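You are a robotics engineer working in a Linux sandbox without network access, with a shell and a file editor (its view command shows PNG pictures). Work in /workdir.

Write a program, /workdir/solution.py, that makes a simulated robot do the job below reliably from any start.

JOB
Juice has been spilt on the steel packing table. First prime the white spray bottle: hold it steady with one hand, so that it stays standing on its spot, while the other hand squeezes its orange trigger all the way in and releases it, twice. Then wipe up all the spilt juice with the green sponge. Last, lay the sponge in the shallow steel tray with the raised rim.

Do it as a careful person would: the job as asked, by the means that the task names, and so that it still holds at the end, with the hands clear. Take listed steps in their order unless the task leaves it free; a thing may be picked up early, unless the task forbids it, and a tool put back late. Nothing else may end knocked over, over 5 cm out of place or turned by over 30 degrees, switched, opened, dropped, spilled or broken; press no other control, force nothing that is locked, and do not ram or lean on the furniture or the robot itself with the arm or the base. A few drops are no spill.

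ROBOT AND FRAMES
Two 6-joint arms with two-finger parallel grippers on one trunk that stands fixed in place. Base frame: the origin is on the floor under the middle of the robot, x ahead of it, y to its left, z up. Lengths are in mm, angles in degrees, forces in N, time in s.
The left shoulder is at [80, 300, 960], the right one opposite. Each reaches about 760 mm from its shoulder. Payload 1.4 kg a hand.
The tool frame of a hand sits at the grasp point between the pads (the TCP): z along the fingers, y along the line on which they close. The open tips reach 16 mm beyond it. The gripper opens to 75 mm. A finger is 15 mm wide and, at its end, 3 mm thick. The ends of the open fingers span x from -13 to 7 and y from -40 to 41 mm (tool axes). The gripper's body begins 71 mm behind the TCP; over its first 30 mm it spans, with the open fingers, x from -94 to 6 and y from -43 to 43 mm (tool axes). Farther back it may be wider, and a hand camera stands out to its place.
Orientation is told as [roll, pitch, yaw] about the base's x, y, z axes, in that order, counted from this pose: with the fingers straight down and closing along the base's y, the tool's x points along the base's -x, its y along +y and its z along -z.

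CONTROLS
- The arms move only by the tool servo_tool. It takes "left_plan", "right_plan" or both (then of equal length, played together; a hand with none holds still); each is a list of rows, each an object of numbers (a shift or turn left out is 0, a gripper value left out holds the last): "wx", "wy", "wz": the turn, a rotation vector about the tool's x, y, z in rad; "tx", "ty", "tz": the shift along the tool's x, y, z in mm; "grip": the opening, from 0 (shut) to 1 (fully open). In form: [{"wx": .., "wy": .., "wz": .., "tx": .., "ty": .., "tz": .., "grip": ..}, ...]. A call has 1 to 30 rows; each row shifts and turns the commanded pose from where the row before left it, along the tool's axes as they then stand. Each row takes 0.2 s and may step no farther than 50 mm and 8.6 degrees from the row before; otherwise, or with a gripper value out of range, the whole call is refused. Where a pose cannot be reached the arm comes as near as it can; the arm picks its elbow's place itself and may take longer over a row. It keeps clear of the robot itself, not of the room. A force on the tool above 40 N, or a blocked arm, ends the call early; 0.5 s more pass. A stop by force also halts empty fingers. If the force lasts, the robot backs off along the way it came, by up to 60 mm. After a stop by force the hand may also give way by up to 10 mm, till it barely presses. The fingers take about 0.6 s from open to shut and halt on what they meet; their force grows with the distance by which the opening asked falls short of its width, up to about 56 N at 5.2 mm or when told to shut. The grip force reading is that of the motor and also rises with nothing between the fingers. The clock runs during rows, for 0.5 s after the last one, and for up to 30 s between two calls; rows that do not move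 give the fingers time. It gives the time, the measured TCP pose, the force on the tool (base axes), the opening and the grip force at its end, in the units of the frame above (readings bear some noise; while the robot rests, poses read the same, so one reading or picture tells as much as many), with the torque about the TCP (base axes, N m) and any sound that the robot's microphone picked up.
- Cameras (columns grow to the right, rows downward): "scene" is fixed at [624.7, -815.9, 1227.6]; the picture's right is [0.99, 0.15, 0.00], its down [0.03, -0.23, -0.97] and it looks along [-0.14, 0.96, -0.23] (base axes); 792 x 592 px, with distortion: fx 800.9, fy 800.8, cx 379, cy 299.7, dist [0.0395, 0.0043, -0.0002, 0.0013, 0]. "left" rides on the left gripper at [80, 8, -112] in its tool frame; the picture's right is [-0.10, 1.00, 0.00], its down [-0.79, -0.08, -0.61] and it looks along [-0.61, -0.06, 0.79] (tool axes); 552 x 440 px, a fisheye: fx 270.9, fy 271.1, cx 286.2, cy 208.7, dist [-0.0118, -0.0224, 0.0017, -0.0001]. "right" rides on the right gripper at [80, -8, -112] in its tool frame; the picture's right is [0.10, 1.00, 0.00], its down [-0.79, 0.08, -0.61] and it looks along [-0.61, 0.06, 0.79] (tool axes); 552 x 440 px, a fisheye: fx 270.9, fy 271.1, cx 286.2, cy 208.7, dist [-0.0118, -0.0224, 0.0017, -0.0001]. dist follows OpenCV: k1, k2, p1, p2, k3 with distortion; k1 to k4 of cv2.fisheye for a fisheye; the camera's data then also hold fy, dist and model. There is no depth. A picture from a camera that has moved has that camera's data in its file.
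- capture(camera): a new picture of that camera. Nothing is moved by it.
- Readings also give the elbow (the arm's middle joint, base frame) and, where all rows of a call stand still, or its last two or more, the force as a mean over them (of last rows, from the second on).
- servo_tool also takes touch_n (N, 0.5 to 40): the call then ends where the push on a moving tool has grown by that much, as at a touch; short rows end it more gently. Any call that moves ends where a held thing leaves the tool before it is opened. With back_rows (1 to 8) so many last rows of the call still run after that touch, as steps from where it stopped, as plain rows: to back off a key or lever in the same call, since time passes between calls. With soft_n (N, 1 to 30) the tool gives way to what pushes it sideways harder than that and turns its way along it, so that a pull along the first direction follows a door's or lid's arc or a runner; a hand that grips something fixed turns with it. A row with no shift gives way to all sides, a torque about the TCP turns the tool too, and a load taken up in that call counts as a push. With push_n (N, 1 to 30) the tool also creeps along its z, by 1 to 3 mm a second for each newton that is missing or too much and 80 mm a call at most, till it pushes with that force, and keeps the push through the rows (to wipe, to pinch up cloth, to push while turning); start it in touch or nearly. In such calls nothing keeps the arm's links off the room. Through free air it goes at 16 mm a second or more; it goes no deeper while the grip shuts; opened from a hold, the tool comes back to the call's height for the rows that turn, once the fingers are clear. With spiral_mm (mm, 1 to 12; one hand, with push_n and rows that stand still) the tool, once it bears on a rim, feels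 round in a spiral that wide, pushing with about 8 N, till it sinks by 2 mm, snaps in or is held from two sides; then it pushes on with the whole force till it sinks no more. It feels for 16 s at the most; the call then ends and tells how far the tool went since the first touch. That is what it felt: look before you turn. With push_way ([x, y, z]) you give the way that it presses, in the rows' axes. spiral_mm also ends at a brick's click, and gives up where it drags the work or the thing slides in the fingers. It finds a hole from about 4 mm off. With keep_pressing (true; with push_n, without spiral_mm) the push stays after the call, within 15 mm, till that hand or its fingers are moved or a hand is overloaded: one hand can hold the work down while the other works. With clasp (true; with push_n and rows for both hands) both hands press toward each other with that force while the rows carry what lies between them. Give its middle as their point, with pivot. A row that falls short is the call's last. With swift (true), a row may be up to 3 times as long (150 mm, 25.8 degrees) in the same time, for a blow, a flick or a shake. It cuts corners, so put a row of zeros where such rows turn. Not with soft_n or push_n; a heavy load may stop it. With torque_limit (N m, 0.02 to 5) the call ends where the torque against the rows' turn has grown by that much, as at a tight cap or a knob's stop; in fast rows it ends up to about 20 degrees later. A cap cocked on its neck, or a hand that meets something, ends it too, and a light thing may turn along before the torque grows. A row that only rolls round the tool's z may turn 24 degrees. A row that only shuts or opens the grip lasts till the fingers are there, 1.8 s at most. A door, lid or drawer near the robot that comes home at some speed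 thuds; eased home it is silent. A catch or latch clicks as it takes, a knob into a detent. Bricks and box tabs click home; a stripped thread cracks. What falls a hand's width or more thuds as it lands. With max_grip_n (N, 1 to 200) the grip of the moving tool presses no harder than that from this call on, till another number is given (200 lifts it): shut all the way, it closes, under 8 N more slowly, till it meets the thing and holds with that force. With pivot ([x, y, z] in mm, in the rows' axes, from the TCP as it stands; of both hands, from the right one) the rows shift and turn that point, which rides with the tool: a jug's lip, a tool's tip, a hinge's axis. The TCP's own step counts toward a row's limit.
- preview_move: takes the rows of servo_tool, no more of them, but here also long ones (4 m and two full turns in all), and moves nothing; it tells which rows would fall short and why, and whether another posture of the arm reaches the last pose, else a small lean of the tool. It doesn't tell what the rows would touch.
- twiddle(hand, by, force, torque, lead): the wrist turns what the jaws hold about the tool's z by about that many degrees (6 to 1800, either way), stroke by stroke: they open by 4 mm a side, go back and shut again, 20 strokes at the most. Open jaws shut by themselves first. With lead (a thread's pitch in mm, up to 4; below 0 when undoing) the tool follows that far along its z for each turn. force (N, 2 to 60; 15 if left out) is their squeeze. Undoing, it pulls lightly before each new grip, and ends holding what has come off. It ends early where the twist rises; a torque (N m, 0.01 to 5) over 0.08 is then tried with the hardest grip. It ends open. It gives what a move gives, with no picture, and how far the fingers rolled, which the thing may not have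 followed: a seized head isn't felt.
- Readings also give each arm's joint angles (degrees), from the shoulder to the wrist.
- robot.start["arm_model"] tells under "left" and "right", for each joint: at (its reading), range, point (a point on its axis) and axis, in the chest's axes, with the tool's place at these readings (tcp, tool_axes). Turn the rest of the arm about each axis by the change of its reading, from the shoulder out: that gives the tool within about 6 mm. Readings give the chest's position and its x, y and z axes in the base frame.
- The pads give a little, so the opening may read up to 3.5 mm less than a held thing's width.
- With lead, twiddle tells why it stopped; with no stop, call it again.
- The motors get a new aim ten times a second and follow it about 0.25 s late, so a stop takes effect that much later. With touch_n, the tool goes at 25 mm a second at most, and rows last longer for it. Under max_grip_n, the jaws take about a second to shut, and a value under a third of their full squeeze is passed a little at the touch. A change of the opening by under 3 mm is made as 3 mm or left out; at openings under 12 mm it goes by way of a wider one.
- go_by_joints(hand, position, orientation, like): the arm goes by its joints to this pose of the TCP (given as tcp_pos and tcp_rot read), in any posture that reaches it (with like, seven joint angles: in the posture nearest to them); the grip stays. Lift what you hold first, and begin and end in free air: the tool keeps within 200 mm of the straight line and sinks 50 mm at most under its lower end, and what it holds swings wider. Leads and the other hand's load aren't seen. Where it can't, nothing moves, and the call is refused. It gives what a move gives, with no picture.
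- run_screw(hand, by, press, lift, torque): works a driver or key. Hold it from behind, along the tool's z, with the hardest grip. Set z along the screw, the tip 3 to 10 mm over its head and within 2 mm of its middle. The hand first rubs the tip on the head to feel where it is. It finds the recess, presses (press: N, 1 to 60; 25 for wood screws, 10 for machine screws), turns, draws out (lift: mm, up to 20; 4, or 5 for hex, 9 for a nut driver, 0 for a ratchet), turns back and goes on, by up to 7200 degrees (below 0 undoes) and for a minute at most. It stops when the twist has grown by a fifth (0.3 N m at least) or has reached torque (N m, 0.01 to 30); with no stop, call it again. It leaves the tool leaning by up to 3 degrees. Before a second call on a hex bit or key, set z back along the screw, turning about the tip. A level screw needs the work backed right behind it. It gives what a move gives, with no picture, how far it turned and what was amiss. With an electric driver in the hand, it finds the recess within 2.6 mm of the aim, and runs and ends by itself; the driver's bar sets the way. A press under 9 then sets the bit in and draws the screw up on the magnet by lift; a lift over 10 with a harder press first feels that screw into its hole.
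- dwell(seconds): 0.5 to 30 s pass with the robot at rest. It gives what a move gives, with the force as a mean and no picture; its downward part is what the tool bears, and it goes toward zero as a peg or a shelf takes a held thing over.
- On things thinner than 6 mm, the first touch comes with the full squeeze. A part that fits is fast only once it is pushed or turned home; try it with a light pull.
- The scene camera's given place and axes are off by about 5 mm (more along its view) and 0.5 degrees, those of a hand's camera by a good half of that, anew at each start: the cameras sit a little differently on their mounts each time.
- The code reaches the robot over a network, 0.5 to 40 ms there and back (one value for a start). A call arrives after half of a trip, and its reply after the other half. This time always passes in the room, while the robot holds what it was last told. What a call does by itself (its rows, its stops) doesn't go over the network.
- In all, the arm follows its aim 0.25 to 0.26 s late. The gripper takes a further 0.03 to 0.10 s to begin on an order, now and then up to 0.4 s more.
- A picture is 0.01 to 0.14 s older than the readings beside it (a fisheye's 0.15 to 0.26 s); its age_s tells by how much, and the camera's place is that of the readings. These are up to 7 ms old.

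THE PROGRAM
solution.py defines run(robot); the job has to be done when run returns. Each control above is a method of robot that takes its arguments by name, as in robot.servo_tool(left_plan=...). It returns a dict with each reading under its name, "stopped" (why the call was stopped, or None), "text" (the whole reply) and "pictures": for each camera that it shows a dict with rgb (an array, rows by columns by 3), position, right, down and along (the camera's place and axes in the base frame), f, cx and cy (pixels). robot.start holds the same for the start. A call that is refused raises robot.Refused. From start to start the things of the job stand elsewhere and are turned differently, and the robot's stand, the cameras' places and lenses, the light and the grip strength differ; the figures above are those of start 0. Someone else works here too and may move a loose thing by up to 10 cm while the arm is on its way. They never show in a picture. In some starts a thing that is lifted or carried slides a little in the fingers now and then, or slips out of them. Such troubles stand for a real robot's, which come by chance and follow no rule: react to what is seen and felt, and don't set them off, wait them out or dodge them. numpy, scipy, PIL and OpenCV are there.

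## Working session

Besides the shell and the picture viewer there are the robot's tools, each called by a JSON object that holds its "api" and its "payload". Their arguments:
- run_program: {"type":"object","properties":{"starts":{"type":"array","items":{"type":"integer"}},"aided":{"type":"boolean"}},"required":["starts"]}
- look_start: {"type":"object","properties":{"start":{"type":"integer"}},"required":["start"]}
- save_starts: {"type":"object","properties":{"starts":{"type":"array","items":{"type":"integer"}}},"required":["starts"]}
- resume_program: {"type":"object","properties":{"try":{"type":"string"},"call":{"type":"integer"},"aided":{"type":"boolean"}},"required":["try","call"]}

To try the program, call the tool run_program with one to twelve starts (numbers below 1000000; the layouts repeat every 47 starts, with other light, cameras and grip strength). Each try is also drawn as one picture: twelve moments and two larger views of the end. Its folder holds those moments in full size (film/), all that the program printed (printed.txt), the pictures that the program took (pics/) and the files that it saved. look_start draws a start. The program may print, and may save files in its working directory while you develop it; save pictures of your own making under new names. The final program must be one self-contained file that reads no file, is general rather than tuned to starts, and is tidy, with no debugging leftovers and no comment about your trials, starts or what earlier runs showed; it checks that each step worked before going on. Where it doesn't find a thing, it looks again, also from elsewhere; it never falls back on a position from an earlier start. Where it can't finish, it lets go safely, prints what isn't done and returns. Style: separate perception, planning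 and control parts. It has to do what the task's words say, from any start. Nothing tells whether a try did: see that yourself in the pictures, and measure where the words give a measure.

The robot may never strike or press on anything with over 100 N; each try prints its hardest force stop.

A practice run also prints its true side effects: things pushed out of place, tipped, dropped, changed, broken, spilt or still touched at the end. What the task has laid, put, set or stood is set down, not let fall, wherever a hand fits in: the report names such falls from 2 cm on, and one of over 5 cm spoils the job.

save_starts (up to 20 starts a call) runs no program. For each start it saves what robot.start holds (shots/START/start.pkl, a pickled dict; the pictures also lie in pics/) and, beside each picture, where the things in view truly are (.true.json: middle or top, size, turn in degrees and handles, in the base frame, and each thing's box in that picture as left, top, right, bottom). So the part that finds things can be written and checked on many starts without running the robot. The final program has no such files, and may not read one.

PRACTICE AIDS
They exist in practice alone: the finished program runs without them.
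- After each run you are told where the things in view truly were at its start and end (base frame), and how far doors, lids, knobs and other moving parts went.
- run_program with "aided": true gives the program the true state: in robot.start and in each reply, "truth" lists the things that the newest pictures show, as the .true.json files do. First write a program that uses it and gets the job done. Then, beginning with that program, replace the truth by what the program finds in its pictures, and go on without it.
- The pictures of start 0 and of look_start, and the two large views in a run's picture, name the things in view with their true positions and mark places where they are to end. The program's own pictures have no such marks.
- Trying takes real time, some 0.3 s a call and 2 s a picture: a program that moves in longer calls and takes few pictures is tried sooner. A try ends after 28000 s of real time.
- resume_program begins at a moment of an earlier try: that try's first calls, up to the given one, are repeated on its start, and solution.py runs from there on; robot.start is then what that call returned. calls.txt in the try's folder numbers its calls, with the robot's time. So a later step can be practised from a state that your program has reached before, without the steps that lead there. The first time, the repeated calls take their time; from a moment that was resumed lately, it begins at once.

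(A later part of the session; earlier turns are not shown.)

```bash
cd /workdir && cat src/g_job.py
```

```text
# =============================================================================
# THE JOB
# =============================================================================

# Poses for the left and the right hand from which to look, in the order in which they are tried.
TABLE_VIEWS = [(pose(aim(-25, 58), (370, 150, 1120)), pose(aim(10, 58), (370, -190, 1120))),
               (pose(aim(-45, 62), (340, 90, 1120)), pose(aim(30, 64), (330, -230, 1120))),
               (pose(aim(-5, 66), (310, 210, 1110)), pose(aim(-12, 50), (390, -120, 1150)))]
BOTTLE_VIEWS = [(pose(aim(-10, 22), (360, 220, 1150)), pose(aim(40, 22), (340, -100, 1150))),
                (pose(aim(-35, 26), (380, 350, 1170)), pose(aim(20, 26), (330, 0, 1190))),
                (pose(aim(-30, 15), (330, 120, 1130)), pose(aim(45, 15), (380, -230, 1130)))]
PARKED = {hand: pose(aim(0, 50), (330, SIDE[hand] * 340, 1150)) for hand in HANDS}


class Worker:
    """Looks round, and takes hold of things, moves them and lets go of them."""

    def __init__(self, robot):
        self.arms = Arms(robot)
        self.eyes, self.estimate = Eyes(self.arms), self.arms.estimate
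        self.random = np.random.default_rng(0)
        self.loads, self.ways_out, self.entries = {}, {}, {}
        self.table = None

    def scene(self):
        return Scene({name: self.estimate.place(name) for name in self.estimate.known},
                     {hand: self.estimate.offsets(hand).copy() for hand in HANDS}, self.eyes.spill)

    def travel(self, hand, tool, watched=None):
        """Takes a hand to a pose through free air, keeping an eye on a thing there over the last stretch."""
        here = self.arms.tool(hand)
        if max(gap(here, tool)) < 12:
            return
        way = find_way(self.scene(), hand, solve(hand, here)[0], solve(hand, tool)[0],
                       self.arms.balls(OTHER[hand]), self.random)
        for distance in (150, 95, 45) if watched else ():
            count = np.argmax([gap(frame, tool)[0] < distance for frame in way])
            if count:
                self.go(hand, way[:count])
                self.confirm(hand, watched, in_passing=True)
                way = way[count:]
        self.go(hand, way)

    def go(self, hand, way):
        if not self.arms.follow(hand, way):
            raise Setback(f"the {hand} hand was stopped on its way")

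    def look_from(self, tools):
        for hand, tool in zip(HANDS, tools):
            with suppress(Setback):
                self.travel(hand, tool)
        return [self.eyes.look(hand) for hand in HANDS]

    def survey(self, names, vantages):
        """Looks from one pair of poses after the other until all the named things are found."""
        for tools in vantages:
            views = self.look_from(tools)
            if "sealer" in self.estimate.known:
                for view in views:
                    self.eyes.track("sealer", view)
            else:
                self.eyes.find("sealer", views)
            names = [name for name in names if not self.eyes.find(name, views)]
            if not names:
                return views
        raise Setback("not found: " + ", ".join(names))

    def look_round(self):
        for hand in HANDS:
            tool = self.arms.tool(hand)
            if tool[2, 3] < TABLE_Z + 100:
                self.arms.follow(hand, [pose(aim(bearing(-tool[:3, 0]), 85), (*tool[:2, 3], TABLE_Z + 115))])
        self.survey(["sponge", "tray", "spill"], TABLE_VIEWS)
        self.table = self.eyes.table()

    def confirm(self, hand, name, in_passing=False):
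        """Makes sure with a hand's camera that a thing still stands where it was seen.
        In passing, the thing may be out of view."""
        expected = self.estimate.place(name)
        if not self.eyes.refresh(name, [self.eyes.look(hand)]) and not in_passing:
            raise Setback(f"the {name} is not where it was")
        if max(gap(expected, self.estimate.place(name))) > (20 if in_passing else 12):
            raise Setback(f"the {name} has moved")

    def close_in(self, hand, name, stages, entry=FULL_OPENING, leeway=6.0):
        """Takes the hand, opened to entry, through poses in a thing's frame, looking at the thing at each."""
        if OTHER[hand] not in self.loads:
            self.travel(OTHER[hand], PARKED[OTHER[hand]])
        self.travel(hand, self.estimate.place(name) @ stages[0], name if name == "bottle" else None)
        self.confirm(hand, name)
        self.ways_out[hand], self.entries[hand] = self.estimate.place(name) @ stages[0], entry
        self.arms.open_to(hand, entry)
        for stage in stages[1:]:
            self.arms.settle(hand, self.estimate.place(name) @ stage, leeway)
            self.confirm(hand, name)
            self.line_up(hand, name, stage, leeway)

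    def line_up(self, hand, name, stage, leeway=6.0):
        if not self.arms.settle(hand, self.estimate.place(name) @ stage, leeway):
            raise Setback(f"the {hand} hand did not get to the {name}")

    def load_pose(self, load):
        return self.arms.tool(load.hand) @ inverse(load.grasp)

    def check_hold(self, load):
        if self.arms.grip_force(load.hand) < 2.5 or self.arms.opening(load.hand) < load.opening - 12:
            raise Setback(f"the {load.name} is not in the hand")

    def let_go(self, hand):
        """Lowers what the hand holds until it rests on something, opens the hand and backs away.
        A bottle that has slipped may still hang on the fingers by its head."""
        load = self.loads.pop(hand, None)
        if load and (self.arms.holds(hand) or load.name == "bottle"):
            self.arms.relax(hand, self.load_pose(load)[2, 3] - TABLE_Z)
            TRUTH("lowered " + load.name, hand)
            self.estimate.move(load.name, self.load_pose(load), 5)
            self.arms.open_to(hand, load.opening + 10)
        if hand in self.ways_out:
            self.arms.open_to(hand, self.entries[hand])
            self.arms.follow(hand, [self.ways_out.pop(hand)], 12)
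        self.arms.open_to(hand, FULL_OPENING)

    def attempt(self, title, step):
        """Tries a step until it works, letting go after each setback; tells whether it did."""
        for _ in range(6):
            try:
                step()
                return True
            except (Setback, self.arms.robot.Refused) as setback:
                print(f"{title}: {setback}")
                LOG("SETBACK", title, setback)
                for hand in sorted(HANDS, key=self.loads.__contains__):
                    self.let_go(hand)
        return False


class Primer:
    """Primes the bottle with both hands."""

    HOLD_FORCE, CARRY_FORCE, SQUEEZE_FORCE = 20, 45, 45

    def __init__(self, worker):
        self.worker, self.arms, self.estimate = worker, worker.arms, worker.estimate
        self.spot, self.squeezes = None, 0

    def close_in(self, hand, grasp):
        stages = grasp.tool @ shift(z=[-STANDOFF, -45, -24, -12, 0])
        on_body = grasp.tool[2, 3] < NECK_HEIGHT - 30
        self.worker.close_in(hand, "bottle", stages, grasp.entry, 11.0 if on_body else 6.0)

    def take_hold(self, hand, hold, force):
        self.close_in(hand, hold)
        bottle = self.estimate.place("bottle")
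        if self.spot is None:
            self.spot = bottle
        self.arms.grip(hand, hold.width + 12)
        if abs(self.arms.grip(hand, 0, force) - hold.width) > 10:
            raise Setback("the hand has not closed on the bottle")
        LOG("hold", hold.width, self.arms.opening(hand), self.arms.grip_force(hand))
        self.estimate.move("bottle", bottle @ hold.tool @ inverse(squared(hold.tool)), 4)
        self.worker.confirm(hand, "bottle")
        grasp = inverse(self.estimate.place("bottle")) @ self.arms.tool(hand)
        self.worker.loads[hand] = Load("bottle", hand, grasp, self.arms.opening(hand))
        return self.worker.loads[hand]

    def take_weight(self, load, frame):
        """Pulls upward until the soft arm bears the bottle and has it nearly as high as frame."""
        goal = frame @ load.grasp
        for _ in range(15):
            lack = goal[2, 3] - self.arms.tool(load.hand)[2, 3]
            if lack < 6:
                return
            self.arms.follow(load.hand, [shift(z=12 - lack) @ goal], 7)
            self.worker.check_hold(load)
        raise Setback("the bottle does not come off the table")

    def check_slide(self, load):
        eyes = self.worker.eyes
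        slide = slide_in_hand(eyes.look(load.hand), self.arms.tool(load.hand), load.grasp, eyes.screens("bottle"))
        LOG("slide", slide, self.worker.load_pose(load)[2, 3] - TABLE_Z, self.arms.readings[load.hand + "_ft_force"])
        if slide > 9:
            raise Setback("the bottle has slid in the fingers")

    def move_bottle(self, goal):
        """Turns the standing bottle to goal or, if that is elsewhere, takes it there barely off the table."""
        worker, arms = self.worker, self.arms
        hand, hold = plan_carry(worker.scene(), goal)
        LOG("carry", hand, DESC(hold.tool), difference(goal, self.estimate.place("bottle"))[[0, 1, 5]] * [1, 1, 57])
        lift = carry_height(self.estimate.place("bottle"), goal)
        load = self.take_hold(hand, hold, self.CARRY_FORCE)
        start = self.estimate.place("bottle")
        way = find_carry(worker.scene(), load, start, goal if lift else pose(goal[:3, :3], start[:3, 3]), lift)
        arms.follow(hand, [shift(z=12) @ arms.tool(hand)], 7)
        for last, frame in zip(way[:1] + way, way):
            self.take_weight(load, last)
            higher = np.clip(worker.load_pose(load)[2, 3] - frame[2, 3], 0, 5)
            arms.settle(hand, shift(z=higher) @ frame @ load.grasp)
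            self.estimate.move("bottle", worker.load_pose(load), 1.5)
            worker.ways_out[hand] = self.estimate.place("bottle") @ load.grasp @ shift(z=-STANDOFF)
            worker.check_hold(load)
            TRUTH("way %s est %s sealer %s" % tuple(np.round(np.r_[f[:3, 3], bearing(f[:3, 0])], 1) for f in (frame, worker.load_pose(load), self.estimate.place("sealer"))), "scene") if frame is way[-1] or frame is way[0] else None
            if lift:
                self.check_slide(load)
            if gap(worker.load_pose(load), frame)[0] > 30:
                raise Setback("the bottle does not follow its way")
        worker.let_go(hand)
        TRUTH("released", hand)

    def squeeze(self, hand, grasp):
        """One squeeze and release. The hand follows the trigger, so that the finger behind the neck stays put."""
        arms, start = self.arms, self.arms.tool(hand)
        backward = -start[:3, 1] * np.sign(grasp.tool[0, 1])

        def step(travel, opening):
            tool = arms.by_wrist(hand, start[:3, 3] + backward * travel / 2)
            arms.servo(hand, [self.estimate.reading(hand, tool)], [opening], max_grip_n=self.SQUEEZE_FORCE)

        for travel in np.linspace(0, TRIGGER_STROKE, 4):
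            step(travel, grasp.width - 1 - travel)
        width = arms.grip(hand, 0, self.SQUEEZE_FORCE)
        LOG("squeezed", grasp.width, width, arms.grip_force(hand))
        TRUTH("squeezed", hand)
        for travel in np.linspace(TRIGGER_STROKE, 0, 3)[1:]:
            step(travel, grasp.width - travel)
        arms.grip(hand, FULL_OPENING)
        if not 2 * COLLAR_RADIUS + 4 < width < grasp.width - TRIGGER_STROKE + 3:
            raise Setback("the trigger has not gone all the way in")
        self.squeezes += 1

    def find_bottle(self):
        """Finds the bottle and, if it is far off, has a closer look at it with the hand on its side."""
        worker = self.worker
        views = worker.survey(["bottle"], BOTTLE_VIEWS)
        foot = self.estimate.place("bottle")[:3, 3]
        if min(math.dist(view.eye[:2], foot[:2]) for view in views) > 480:
            hand = HANDS[int(foot[1] < 0)]
            axes = aim(bearing(foot[:2] - (TURRET_X, SIDE[hand] * TURRET_Y)), 10)
            with suppress(Setback):
                worker.travel(hand, pose(axes, foot + 230 * UP) @ shift(z=-170))
                views[HANDS.index(hand)] = worker.eyes.look(hand)
                worker.eyes.find("bottle", views)
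        return self.estimate.place("bottle")

    def prepare(self):
        """Finds the bottle and sees to it that both hands can get at it; returns the plan for them."""
        for _ in range(4):
            here = self.find_bottle()
            plan = plan_priming(self.worker.scene(), here if self.spot is None else self.spot, self.worker.random)
            LOG("plan", plan.cost, plan.holder, DESC(plan.hold.tool), "|", DESC(plan.squeeze.tool))
            if np.allclose(plan.stand, here):
                return plan
            away, turned = gap(plan.stand, here)
            print(f"The two hands cannot both get at the bottle as it stands; for the priming it is "
                  f"moved by {away:.0f} mm and turned by {turned:.0f} degrees.")
            self.move_bottle(plan.stand)
        raise Setback("the bottle will not stand where both hands can get at it")

    def prime(self):
        worker = self.worker
        if self.squeezes == 2:
            return
        plan = self.prepare()
        load, hand = self.take_hold(plan.holder, plan.hold, self.HOLD_FORCE), OTHER[plan.holder]
        worker.travel(hand, self.estimate.place("bottle") @ plan.squeeze.tool @ shift(z=-STANDOFF))
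        worker.confirm(hand, "bottle")
        grasp = plan_squeeze(worker.scene(), hand, plan.squeeze, self.arms.balls(load.hand))
        LOG("squeeze", DESC(grasp.tool))
        self.close_in(hand, grasp)
        while self.squeezes < 2:
            worker.check_hold(load)
            worker.line_up(hand, "bottle", grasp.tool)
            self.squeeze(hand, grasp)
            self.estimate.move("bottle", self.estimate.place("bottle"), 2)
            worker.confirm(hand, "bottle")
        worker.let_go(hand)
        worker.travel(hand, PARKED[hand])
        worker.let_go(load.hand)

    def put_back(self):
        """Sees to it that the bottle is left standing as it was found."""
        for _ in range(0 if self.spot is None else 3):
            here = self.find_bottle()
            LOG("astray", *gap(here, self.spot))
            if max(gap(here, self.spot)) < ON_SPOT:
                return
            self.move_bottle(plan_return(self.worker.scene(), self.spot))
        if self.spot is not None:
            raise Setback("the bottle will not go back on its spot")


class Wiper:
    """Wipes up the spill and puts the sponge away."""

    OVER_TABLE, OVER_RIM, PRESS = 17.0, TRAY_SIZE[2] + 13, 12.0

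    def __init__(self, worker):
        self.worker, self.arms, self.estimate = worker, worker.arms, worker.estimate
        self.warned = False

    def take_sponge(self, load):
        LOG("sponge grasp", load.hand, load.grasp[:3, 2:].T.ravel())
        self.worker.close_in(load.hand, "sponge", shift(z=[70, 36, 0]) @ load.grasp, leeway=9.0)
        self.arms.grip(load.hand, load.opening)
        LOG("sponge held", self.arms.opening(load.hand), self.arms.grip_force(load.hand))
        self.worker.loads[load.hand] = load
        self.worker.check_hold(load)

    def guide(self, load, frames, step):
        """Takes the sponge through poses. Its giving way in the fingers may end a move as if it were lost."""
        for _ in range(8):
            through = self.arms.follow(load.hand, [frame @ load.grasp for frame in frames], step)
            tool = self.arms.tool(load.hand)
            self.worker.ways_out[load.hand] = shift(z=TABLE_Z + 95 - tool[2, 3]) @ tool
            self.worker.check_hold(load)
            if through:
                return
            if "left the tool" not in self.arms.readings["text"]:
                break
            frames = frames[np.argmin([sum(gap(frame, self.worker.load_pose(load))) for frame in frames]):]
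        raise Setback("the sponge was stopped on its way")

    def carry(self, load, start, goal, height):
        """Lifts the sponge to height and takes it over goal."""
        path = find_carry(self.worker.scene(), load, start, goal, height)
        self.guide(load, path[:1], 10)
        self.arms.settle(load.hand, path[0] @ load.grasp)
        self.guide(load, path[1:], 15)
        self.arms.settle(load.hand, path[-1] @ load.grasp)

    def lower(self, load, goal):
        self.guide(load, [shift(z=-2) @ goal], 5)

    def wipe_once(self, wet):
        worker, use = self.worker, partial(plan_strokes, wet)
        height = self.OVER_RIM if self.in_tray() else self.OVER_TABLE
        load = plan_sponge_grasp(worker.scene(), use, height)
        self.take_sponge(load)
        strokes = poses_for(use, worker.scene(), load)
        rest, = poses_for(partial(plan_rest, worker.table), worker.scene(), load)
        self.carry(load, self.estimate.place("sponge"), strokes[0], height)
        self.lower(load, strokes[0])
        self.guide(load, [shift(z=-self.PRESS) @ worker.load_pose(load)], 6)
        sunk = shift(z=worker.load_pose(load)[2, 3] - TABLE_Z)
        LOG("pressed", sunk[2, 3], self.arms.readings[load.hand + "_ft_force"], len(strokes))
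        self.guide(load, [sunk @ frame for frame in strokes + strokes[::-1]], 10)
        LOG("wiped", worker.load_pose(load)[:3, 3] - strokes[0][:3, 3], self.arms.readings[load.hand + "_ft_force"], self.arms.grip_force(load.hand))
        self.arms.relax(load.hand)
        self.carry(load, strokes[0], rest, self.OVER_TABLE)
        self.lower(load, rest)
        worker.let_go(load.hand)

    def look_over(self):
        """Finds sponge and tray anew, and the bottle if it shows."""
        views = self.worker.survey(["sponge", "tray"], TABLE_VIEWS)
        self.worker.eyes.refresh("bottle", views)
        return views

    def inspect(self):
        """The points where juice shows, and those of the spill that are hidden."""
        views, others = self.look_over(), TABLE_VIEWS[1:]
        while self.in_tray() and others and len(self.worker.eyes.juice(views)[1]):
            views += self.worker.look_from(others.pop(0))
        return self.worker.eyes.juice(views)

    def wipe(self):
        wet, hidden = self.inspect()
        if len(wet):
            self.wipe_once(np.vstack([wet, hidden]))
            if len(self.inspect()[0]):
                raise Setback("some juice is left")

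    def in_tray(self):
        corners = apply(inverse(self.estimate.place("tray")) @ self.estimate.place("sponge"), SPONGE[0].corners)
        return (np.abs(corners[:, :2]) < TRAY_SIZE[:2] / 2 - 10).all()

    def tray_seems_moved(self, hand):
        """Looks at the tray with a hand that is free."""
        position = TABLE_VIEWS[0][HANDS.index(hand)][:3, 3]
        with suppress(Setback):
            self.worker.travel(hand, pose(aim(bearing(self.estimate.place("tray")[:3, 3] - position), 56), position))
        return self.worker.eyes.tray_seems_moved(self.worker.eyes.look(hand))

    def put_away(self):
        """Lays the sponge in the tray; if no hand gets from the one to the other, it is brought nearer."""
        worker, use = self.worker, plan_laying
        self.look_over()
        if self.in_tray():
            return
        try:
            load = plan_sponge_grasp(worker.scene(), use, self.OVER_RIM)
        except Setback:
            use = partial(plan_rest, worker.table)
            load = plan_sponge_grasp(worker.scene(), use, self.OVER_RIM)
        self.take_sponge(load)
        start, goal = self.estimate.place("sponge"), poses_for(use, worker.scene(), load)[0]
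        self.carry(load, start, goal, self.OVER_RIM)
        if not self.warned and self.tray_seems_moved(OTHER[load.hand]):
            print("The tray seems to have moved; the sponge is put back for a clear look at it.")
            self.carry(load, goal, start, self.OVER_RIM)
            self.warned, goal = True, start
        self.lower(load, goal)
        worker.let_go(load.hand)
        self.look_over()
        if not self.in_tray():
            raise Setback("the sponge does not lie in the tray")


def run(robot):
    worker = Worker(robot)
    primer, wiper = Primer(worker), Wiper(worker)
    finding, priming = "finding the things", "priming the bottle"
    steps = [(finding, worker.look_round, None),
             (priming, primer.prime, finding),
             ("leaving the bottle on its spot", primer.put_back, None),
             ("wiping up the juice", wiper.wipe, priming),
             ("laying the sponge in the tray", wiper.put_away, priming)]
    undone = []
    # The resting sponge may hide some juice, so the last two steps are gone over again once it is away.
    for title, step, prerequisite in steps + steps[-2:]:
        if title not in undone and (prerequisite in undone or not worker.attempt(title, step)):
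            undone.append(title)
    print("Not done: " + ", ".join(undone) if undone else "Done.")
```

```bash
cd /workdir && cat src/f_control.py && cat dev/logger.py && ls runs | tail -30 && cat dev/t64.py
```

```text
# =============================================================================
# CONTROL
# =============================================================================

class Arms:
    """Moves the hands to true poses, going by the readings and the estimate of their errors."""

    # How far each joint's aim has to lead before the joint overcomes its friction.
    SLACK = np.radians([0.15, 0.7, 0.45, 0.35, 0.2, 0.15])
    # The elbow is never aimed quite straight, from where it might fold the wrong way.
    LEAST_ELBOW = FOREARM_CRANK + math.radians(11)

    def __init__(self, robot):
        self.robot, self.readings, self.estimate = robot, dict(robot.start), Estimate()
        self.aim, self.lead = {}, {}
        for hand in HANDS:
            self.start_over(hand)

    def start_over(self, hand):
        """At the start and after a stop, the motors aim at the pose that they read."""
        self.aim[hand], self.lead[hand] = solve(hand, self.read_pose(hand))[0], np.zeros(6)

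    def joints(self, hand):
        return np.radians(np.delete(self.readings[hand + "_joint angles"], 2))

    def read_pose(self, hand):
        rotation = Rotation.from_euler("xyz", self.readings[hand + "_tcp_rot"], degrees=True).as_matrix()
        return pose(rotation @ FINGERS_DOWN, self.readings[hand + "_tcp_pos"])

    def tool(self, hand):
        return self.estimate.tool(hand, self.joints(hand))

    def opening(self, hand):
        return self.readings[hand + "_width"]

    def grip_force(self, hand):
        return self.readings[hand + "_finger_force"]

    def holds(self, hand):
        return self.grip_force(hand) > 2.5 and self.opening(hand) > 12

    def balls(self, hand):
        joints = self.joints(hand) + self.estimate.offsets(hand)
        centres, radii = arm_balls(hand, joints, self.opening(hand))
        return apply(self.tool(hand) @ inverse(forward(hand, joints)[0]), centres), radii

    def strain(self, hand):
        """How far the aim has run ahead of joints that are laden or blocked."""
        return self.aim[hand] - self.lead[hand] - self.joints(hand)

    def servo(self, hand, path, openings=None, **options):
        """Steps through rows of joint readings, taking up the slack; tells whether it got to the last."""
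        joints, lead, slack = self.joints(hand), self.lead[hand], self.SLACK.copy()
        slack[1] *= np.linalg.norm(self.tool(hand)[:2, 3] - (TURRET_X, SIDE[hand] * TURRET_Y)) / 650
        aims, strain = [self.aim[hand]], self.strain(hand)
        for before, after in zip([joints, *path], path):
            lead = np.clip(lead + 3 * (after - before), -slack, slack)
            ahead = after + lead + strain
            ahead += max(self.LEAST_ELBOW - ahead[2], 0) * np.array([0, -0.49, 1, -0.51, 0, 0])
            aims.append(np.clip(ahead, JOINT_LOW, JOINT_HIGH))
        poses = forward(hand, aims)[0]
        rows = [dict(zip(("tx", "ty", "tz", "wx", "wy", "wz"), difference(inverse(before) @ after, pose()).tolist()))
                for before, after in zip(poses, poses[1:])]
        for row, opening in zip(rows, [] if openings is None else openings):
            row["grip"] = float(np.clip(opening / FULL_OPENING, 0, 1))
        for first in range(0, len(rows), 30):
            reply = self.robot.servo_tool(**{hand + "_plan": rows[first:first + 30]}, **options)
            self.readings.update(reply)
            if reply["stopped"] or "out of reach" in reply["text"]:
                LOG("servo stop", hand, reply["stopped"], [l for l in reply["text"].split("\n") if "reach" in l])
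                self.start_over(hand)
                return False
        self.aim[hand], self.lead[hand] = aims[-1], lead
        return True

    def follow(self, hand, tools, step=24.0):
        """Moves along true poses by step mm a row at most, and comes to rest; tells whether nothing stopped it."""
        corners = np.array([self.joints(hand)] + [self.estimate.reading(hand, tool) for tool in tools])
        poses = forward(hand, corners)[0]
        rows = np.r_[0, np.cumsum([np.max(np.divide(gap(*pair), (step, step / 5))) + 1e-6
                                   for pair in zip(poses, poses[1:])])]
        marks = np.interp(np.linspace(0, rows[-1], math.ceil(rows[-1]) + 1)[1:-1], rows, range(len(rows)))
        path = [solve(hand, between(poses[int(mark)], poses[int(mark) + 1], mark % 1))[0] for mark in marks]
        return self.servo(hand, path + [corners[-1]] * 2)

    def by_wrist(self, hand, point):
        """The pose nearest to a point that the wrist, which sticks the least, gets to alone."""
        here = self.tool(hand)
        joints = solve(hand, here)[0]
        rate = slope(lambda q: forward(hand, q)[0][:3, 3], joints)[:, 3:5]
        change = np.r_[0, 0, 0, np.linalg.lstsq(rate, point - here[:3, 3], rcond=None)[0], 0]
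        return forward(hand, joints + change)[0] @ inverse(forward(hand, joints)[0]) @ here

    def settle(self, hand, tool, leeway=6.0):
        """Moves straight to a true pose and makes up for what the soft joints fall short, an empty
        hand's last millimetres by the wrist. Tells whether it got there, within leeway or, laden, 14 mm."""
        laden, moved, made_up = self.holds(hand), True, 0.0
        for tolerance in np.linspace(1, 2, 8):
            here = self.tool(hand)
            error = (inverse(here) @ tool)[:3, 3]
            depth, aside = abs(error[2]), math.hypot(*error[:2])
            if max(depth / 2.2, aside / (3 if laden else 10), gap(here, tool)[1] / 3.5) > tolerance:
                target = tool
            elif aside > tolerance and not laden:
                target = self.by_wrist(hand, tool[:3, 3])
            else:
                break
            moved = self.follow(hand, [target], 10)
            made_up += gap(self.tool(hand), tool)[0]
            if not moved or made_up > 50:
                break
        arrived = moved and gap(self.tool(hand), tool)[0] < (14 if laden else leeway)
        if not arrived and not laden:
            self.relax(hand)
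        return arrived

    def relax(self, hand, down=0.0):
        """Takes the strain off an arm, and lowers its hand by down."""
        self.follow(hand, [shift(z=-down) @ self.estimate.tool(hand, self.joints(hand) - self.strain(hand))], 6)

    def grip(self, hand, opening, force=200):
        self.servo(hand, [self.joints(hand)] * 2, [opening] * 2, max_grip_n=force)
        return self.opening(hand)

    def open_to(self, hand, opening):
        if abs(self.opening(hand) - opening) > 3:
            self.grip(hand, opening)

import pickle as _pickle, time as _time
class _Log:
    def __init__(s, robot):
        s._r = robot; s.start = robot.start; s.Refused = robot.Refused; s.log = [("start", {}, robot.start)]
    def __getattr__(s, name):
        f = getattr(s._r, name)
        def g(**kw):
            r = f(**kw); s.log.append((name, kw, r)); return r
        return g
    def dump(s):
        _pickle.dump([(a, b, dict(c)) for a, b, c in s.log], open("log.pkl", "wb"))
        _pickle.dump([(a, b, {k: v for k, v in dict(c).items() if k != "pictures"}) for a, b, c in s.log], open("moves.pkl", "wb"))
_inner_run = run
def run(robot):
    global _LOG
    _LOG = r = _Log(robot)
    try: _inner_run(r)
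    finally:
        r.dump(); print("cpu", round(_time.process_time(), 1), "calls", len(r.log))
_LINES=[]
def LOG(*a):
    np.set_printoptions(precision=1,suppress=True,linewidth=200,legacy='1.25')
    open("log.txt","a").write("%d %.0fs "%(len(_LOG.log)-1,[r for _,_,r in _LOG.log if "time_s" in r][-1]["time_s"])+" ".join(str(round(x,2)) if isinstance(x,float) else str(x) for x in a)+"\n")
_VIEWS=[]
_look0=Eyes.look
def _look(s,hand):
    v=_look0(s,hand);e=s.estimate
    _VIEWS.append(dict(call=len(_LOG.log)-1,hand=hand,frame=v.frame.copy(),hidden=np.packbits(v.hidden),places={n:e.place(n) for n in e.known},tools={h:s.arms.tool(h) for h in HANDS},state=e.state.copy(),spill=s.spill))
    _pickle.dump(_VIEWS,open("views.pkl","wb"))
    return v
Eyes.look=_look
def DESC(T): z=T[:3,2];return 'az%d dip%d r%d z%d'%(round(bearing(z)),round(-np.degrees(np.arcsin(z[2]))),round(np.degrees(abs(np.arcsin(T[2,1])))),T[2,3])
def TRUTH(tag,hand):
    if "truth" not in _LOG.start: return
    T={t['name']:t for t in _LOG.capture(camera=hand)["truth"]};o=[]
    b=T.get('spray bottle');t=T.get('third spray bottle trigger');g=T.get('sponge')
    if 'sponge' in tag:
        if g:o+=[np.array(g['centre']),g.get('top_z')]
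    else:
        if b:o+=[np.array(b['centre']),'yaw',b.get('yaw'),'tilt',b.get('tilt'),'foot',b['foot_top_z'][0]]
        if t:o+=['trig',t['now']]
    LOG("TRUTH",tag,*o)
031_start363
031_start364
031_start365
031_start366
031_start367
031_start368
031_start369
031_start370
032_start365
033_start365
034_start365
035_start371
035_start372
035_start373
035_start374
035_start375
035_start376
035_start377
035_start378
035_start379
035_start380
035_start381
035_start382
036_start371
037_start344
037_start371
038_start344
038_start351
038_start371
038_start377
from lib import *
import time
def LOG(*a): pass
def desc(T): z=T[:3,2];return 'az%d dip%d x%d z%d'%(round(bearing(z)),round(-np.degrees(np.arcsin(z[2]))),T[0,3],T[2,3])
for s in map(int,sys.argv[2:]):
  for k in range(int(sys.argv[1])):
    R=np.random.default_rng(s*10+k);T=truth(s);n=k>0
    T['bottle']=shift(*R.normal(0,3,2)*n)@T['bottle']@upright(0,0,0,R.normal(0,1.5)*n);T['sealer']=shift(*R.normal(0,2,2)*n)@T['sealer']
    off={h:np.radians(R.normal(0,1,6)*[.5,1.1,.9,2.1,1.5,2.1])*n for h in HANDS};sp=np.array([[T['sponge'][0,3]+100,T['sponge'][1,3]-150,900.]])
    sc=Scene(dict(T),off,sp);b=T['bottle'];t=time.time();o='%d/%d '%(s,k)
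    cl=lambda F: sc.without('bottle').clearance((apply(F[None],SKIN['bottle']),0),slice(0))[0]
    try:
        p=plan_priming(sc,b,R)
        if np.allclose(p.stand,b): print(o,'in place');continue
        h,g=plan_carry(sc,p.stand);o+='%s %s %s'%(err(p.stand,b)[[0,1,5]],h,desc(g.tool))
        s2=Scene(dict(T,bottle=p.stand),off,sp);r=plan_return(s2,b);h,g=plan_carry(s2,r);o+=' | back %s %s %s clear %.0f (spot %.0f) spare %.0f'%(err(r,b)[[0,1,5]],h,desc(g.tool),cl(r),cl(b),solve(h,r@squared(g.tool))[1])
    except Setback as e: o+=' FAIL '+str(e)
    print(o,'%.0fs'%(time.time()-t),flush=True)
```

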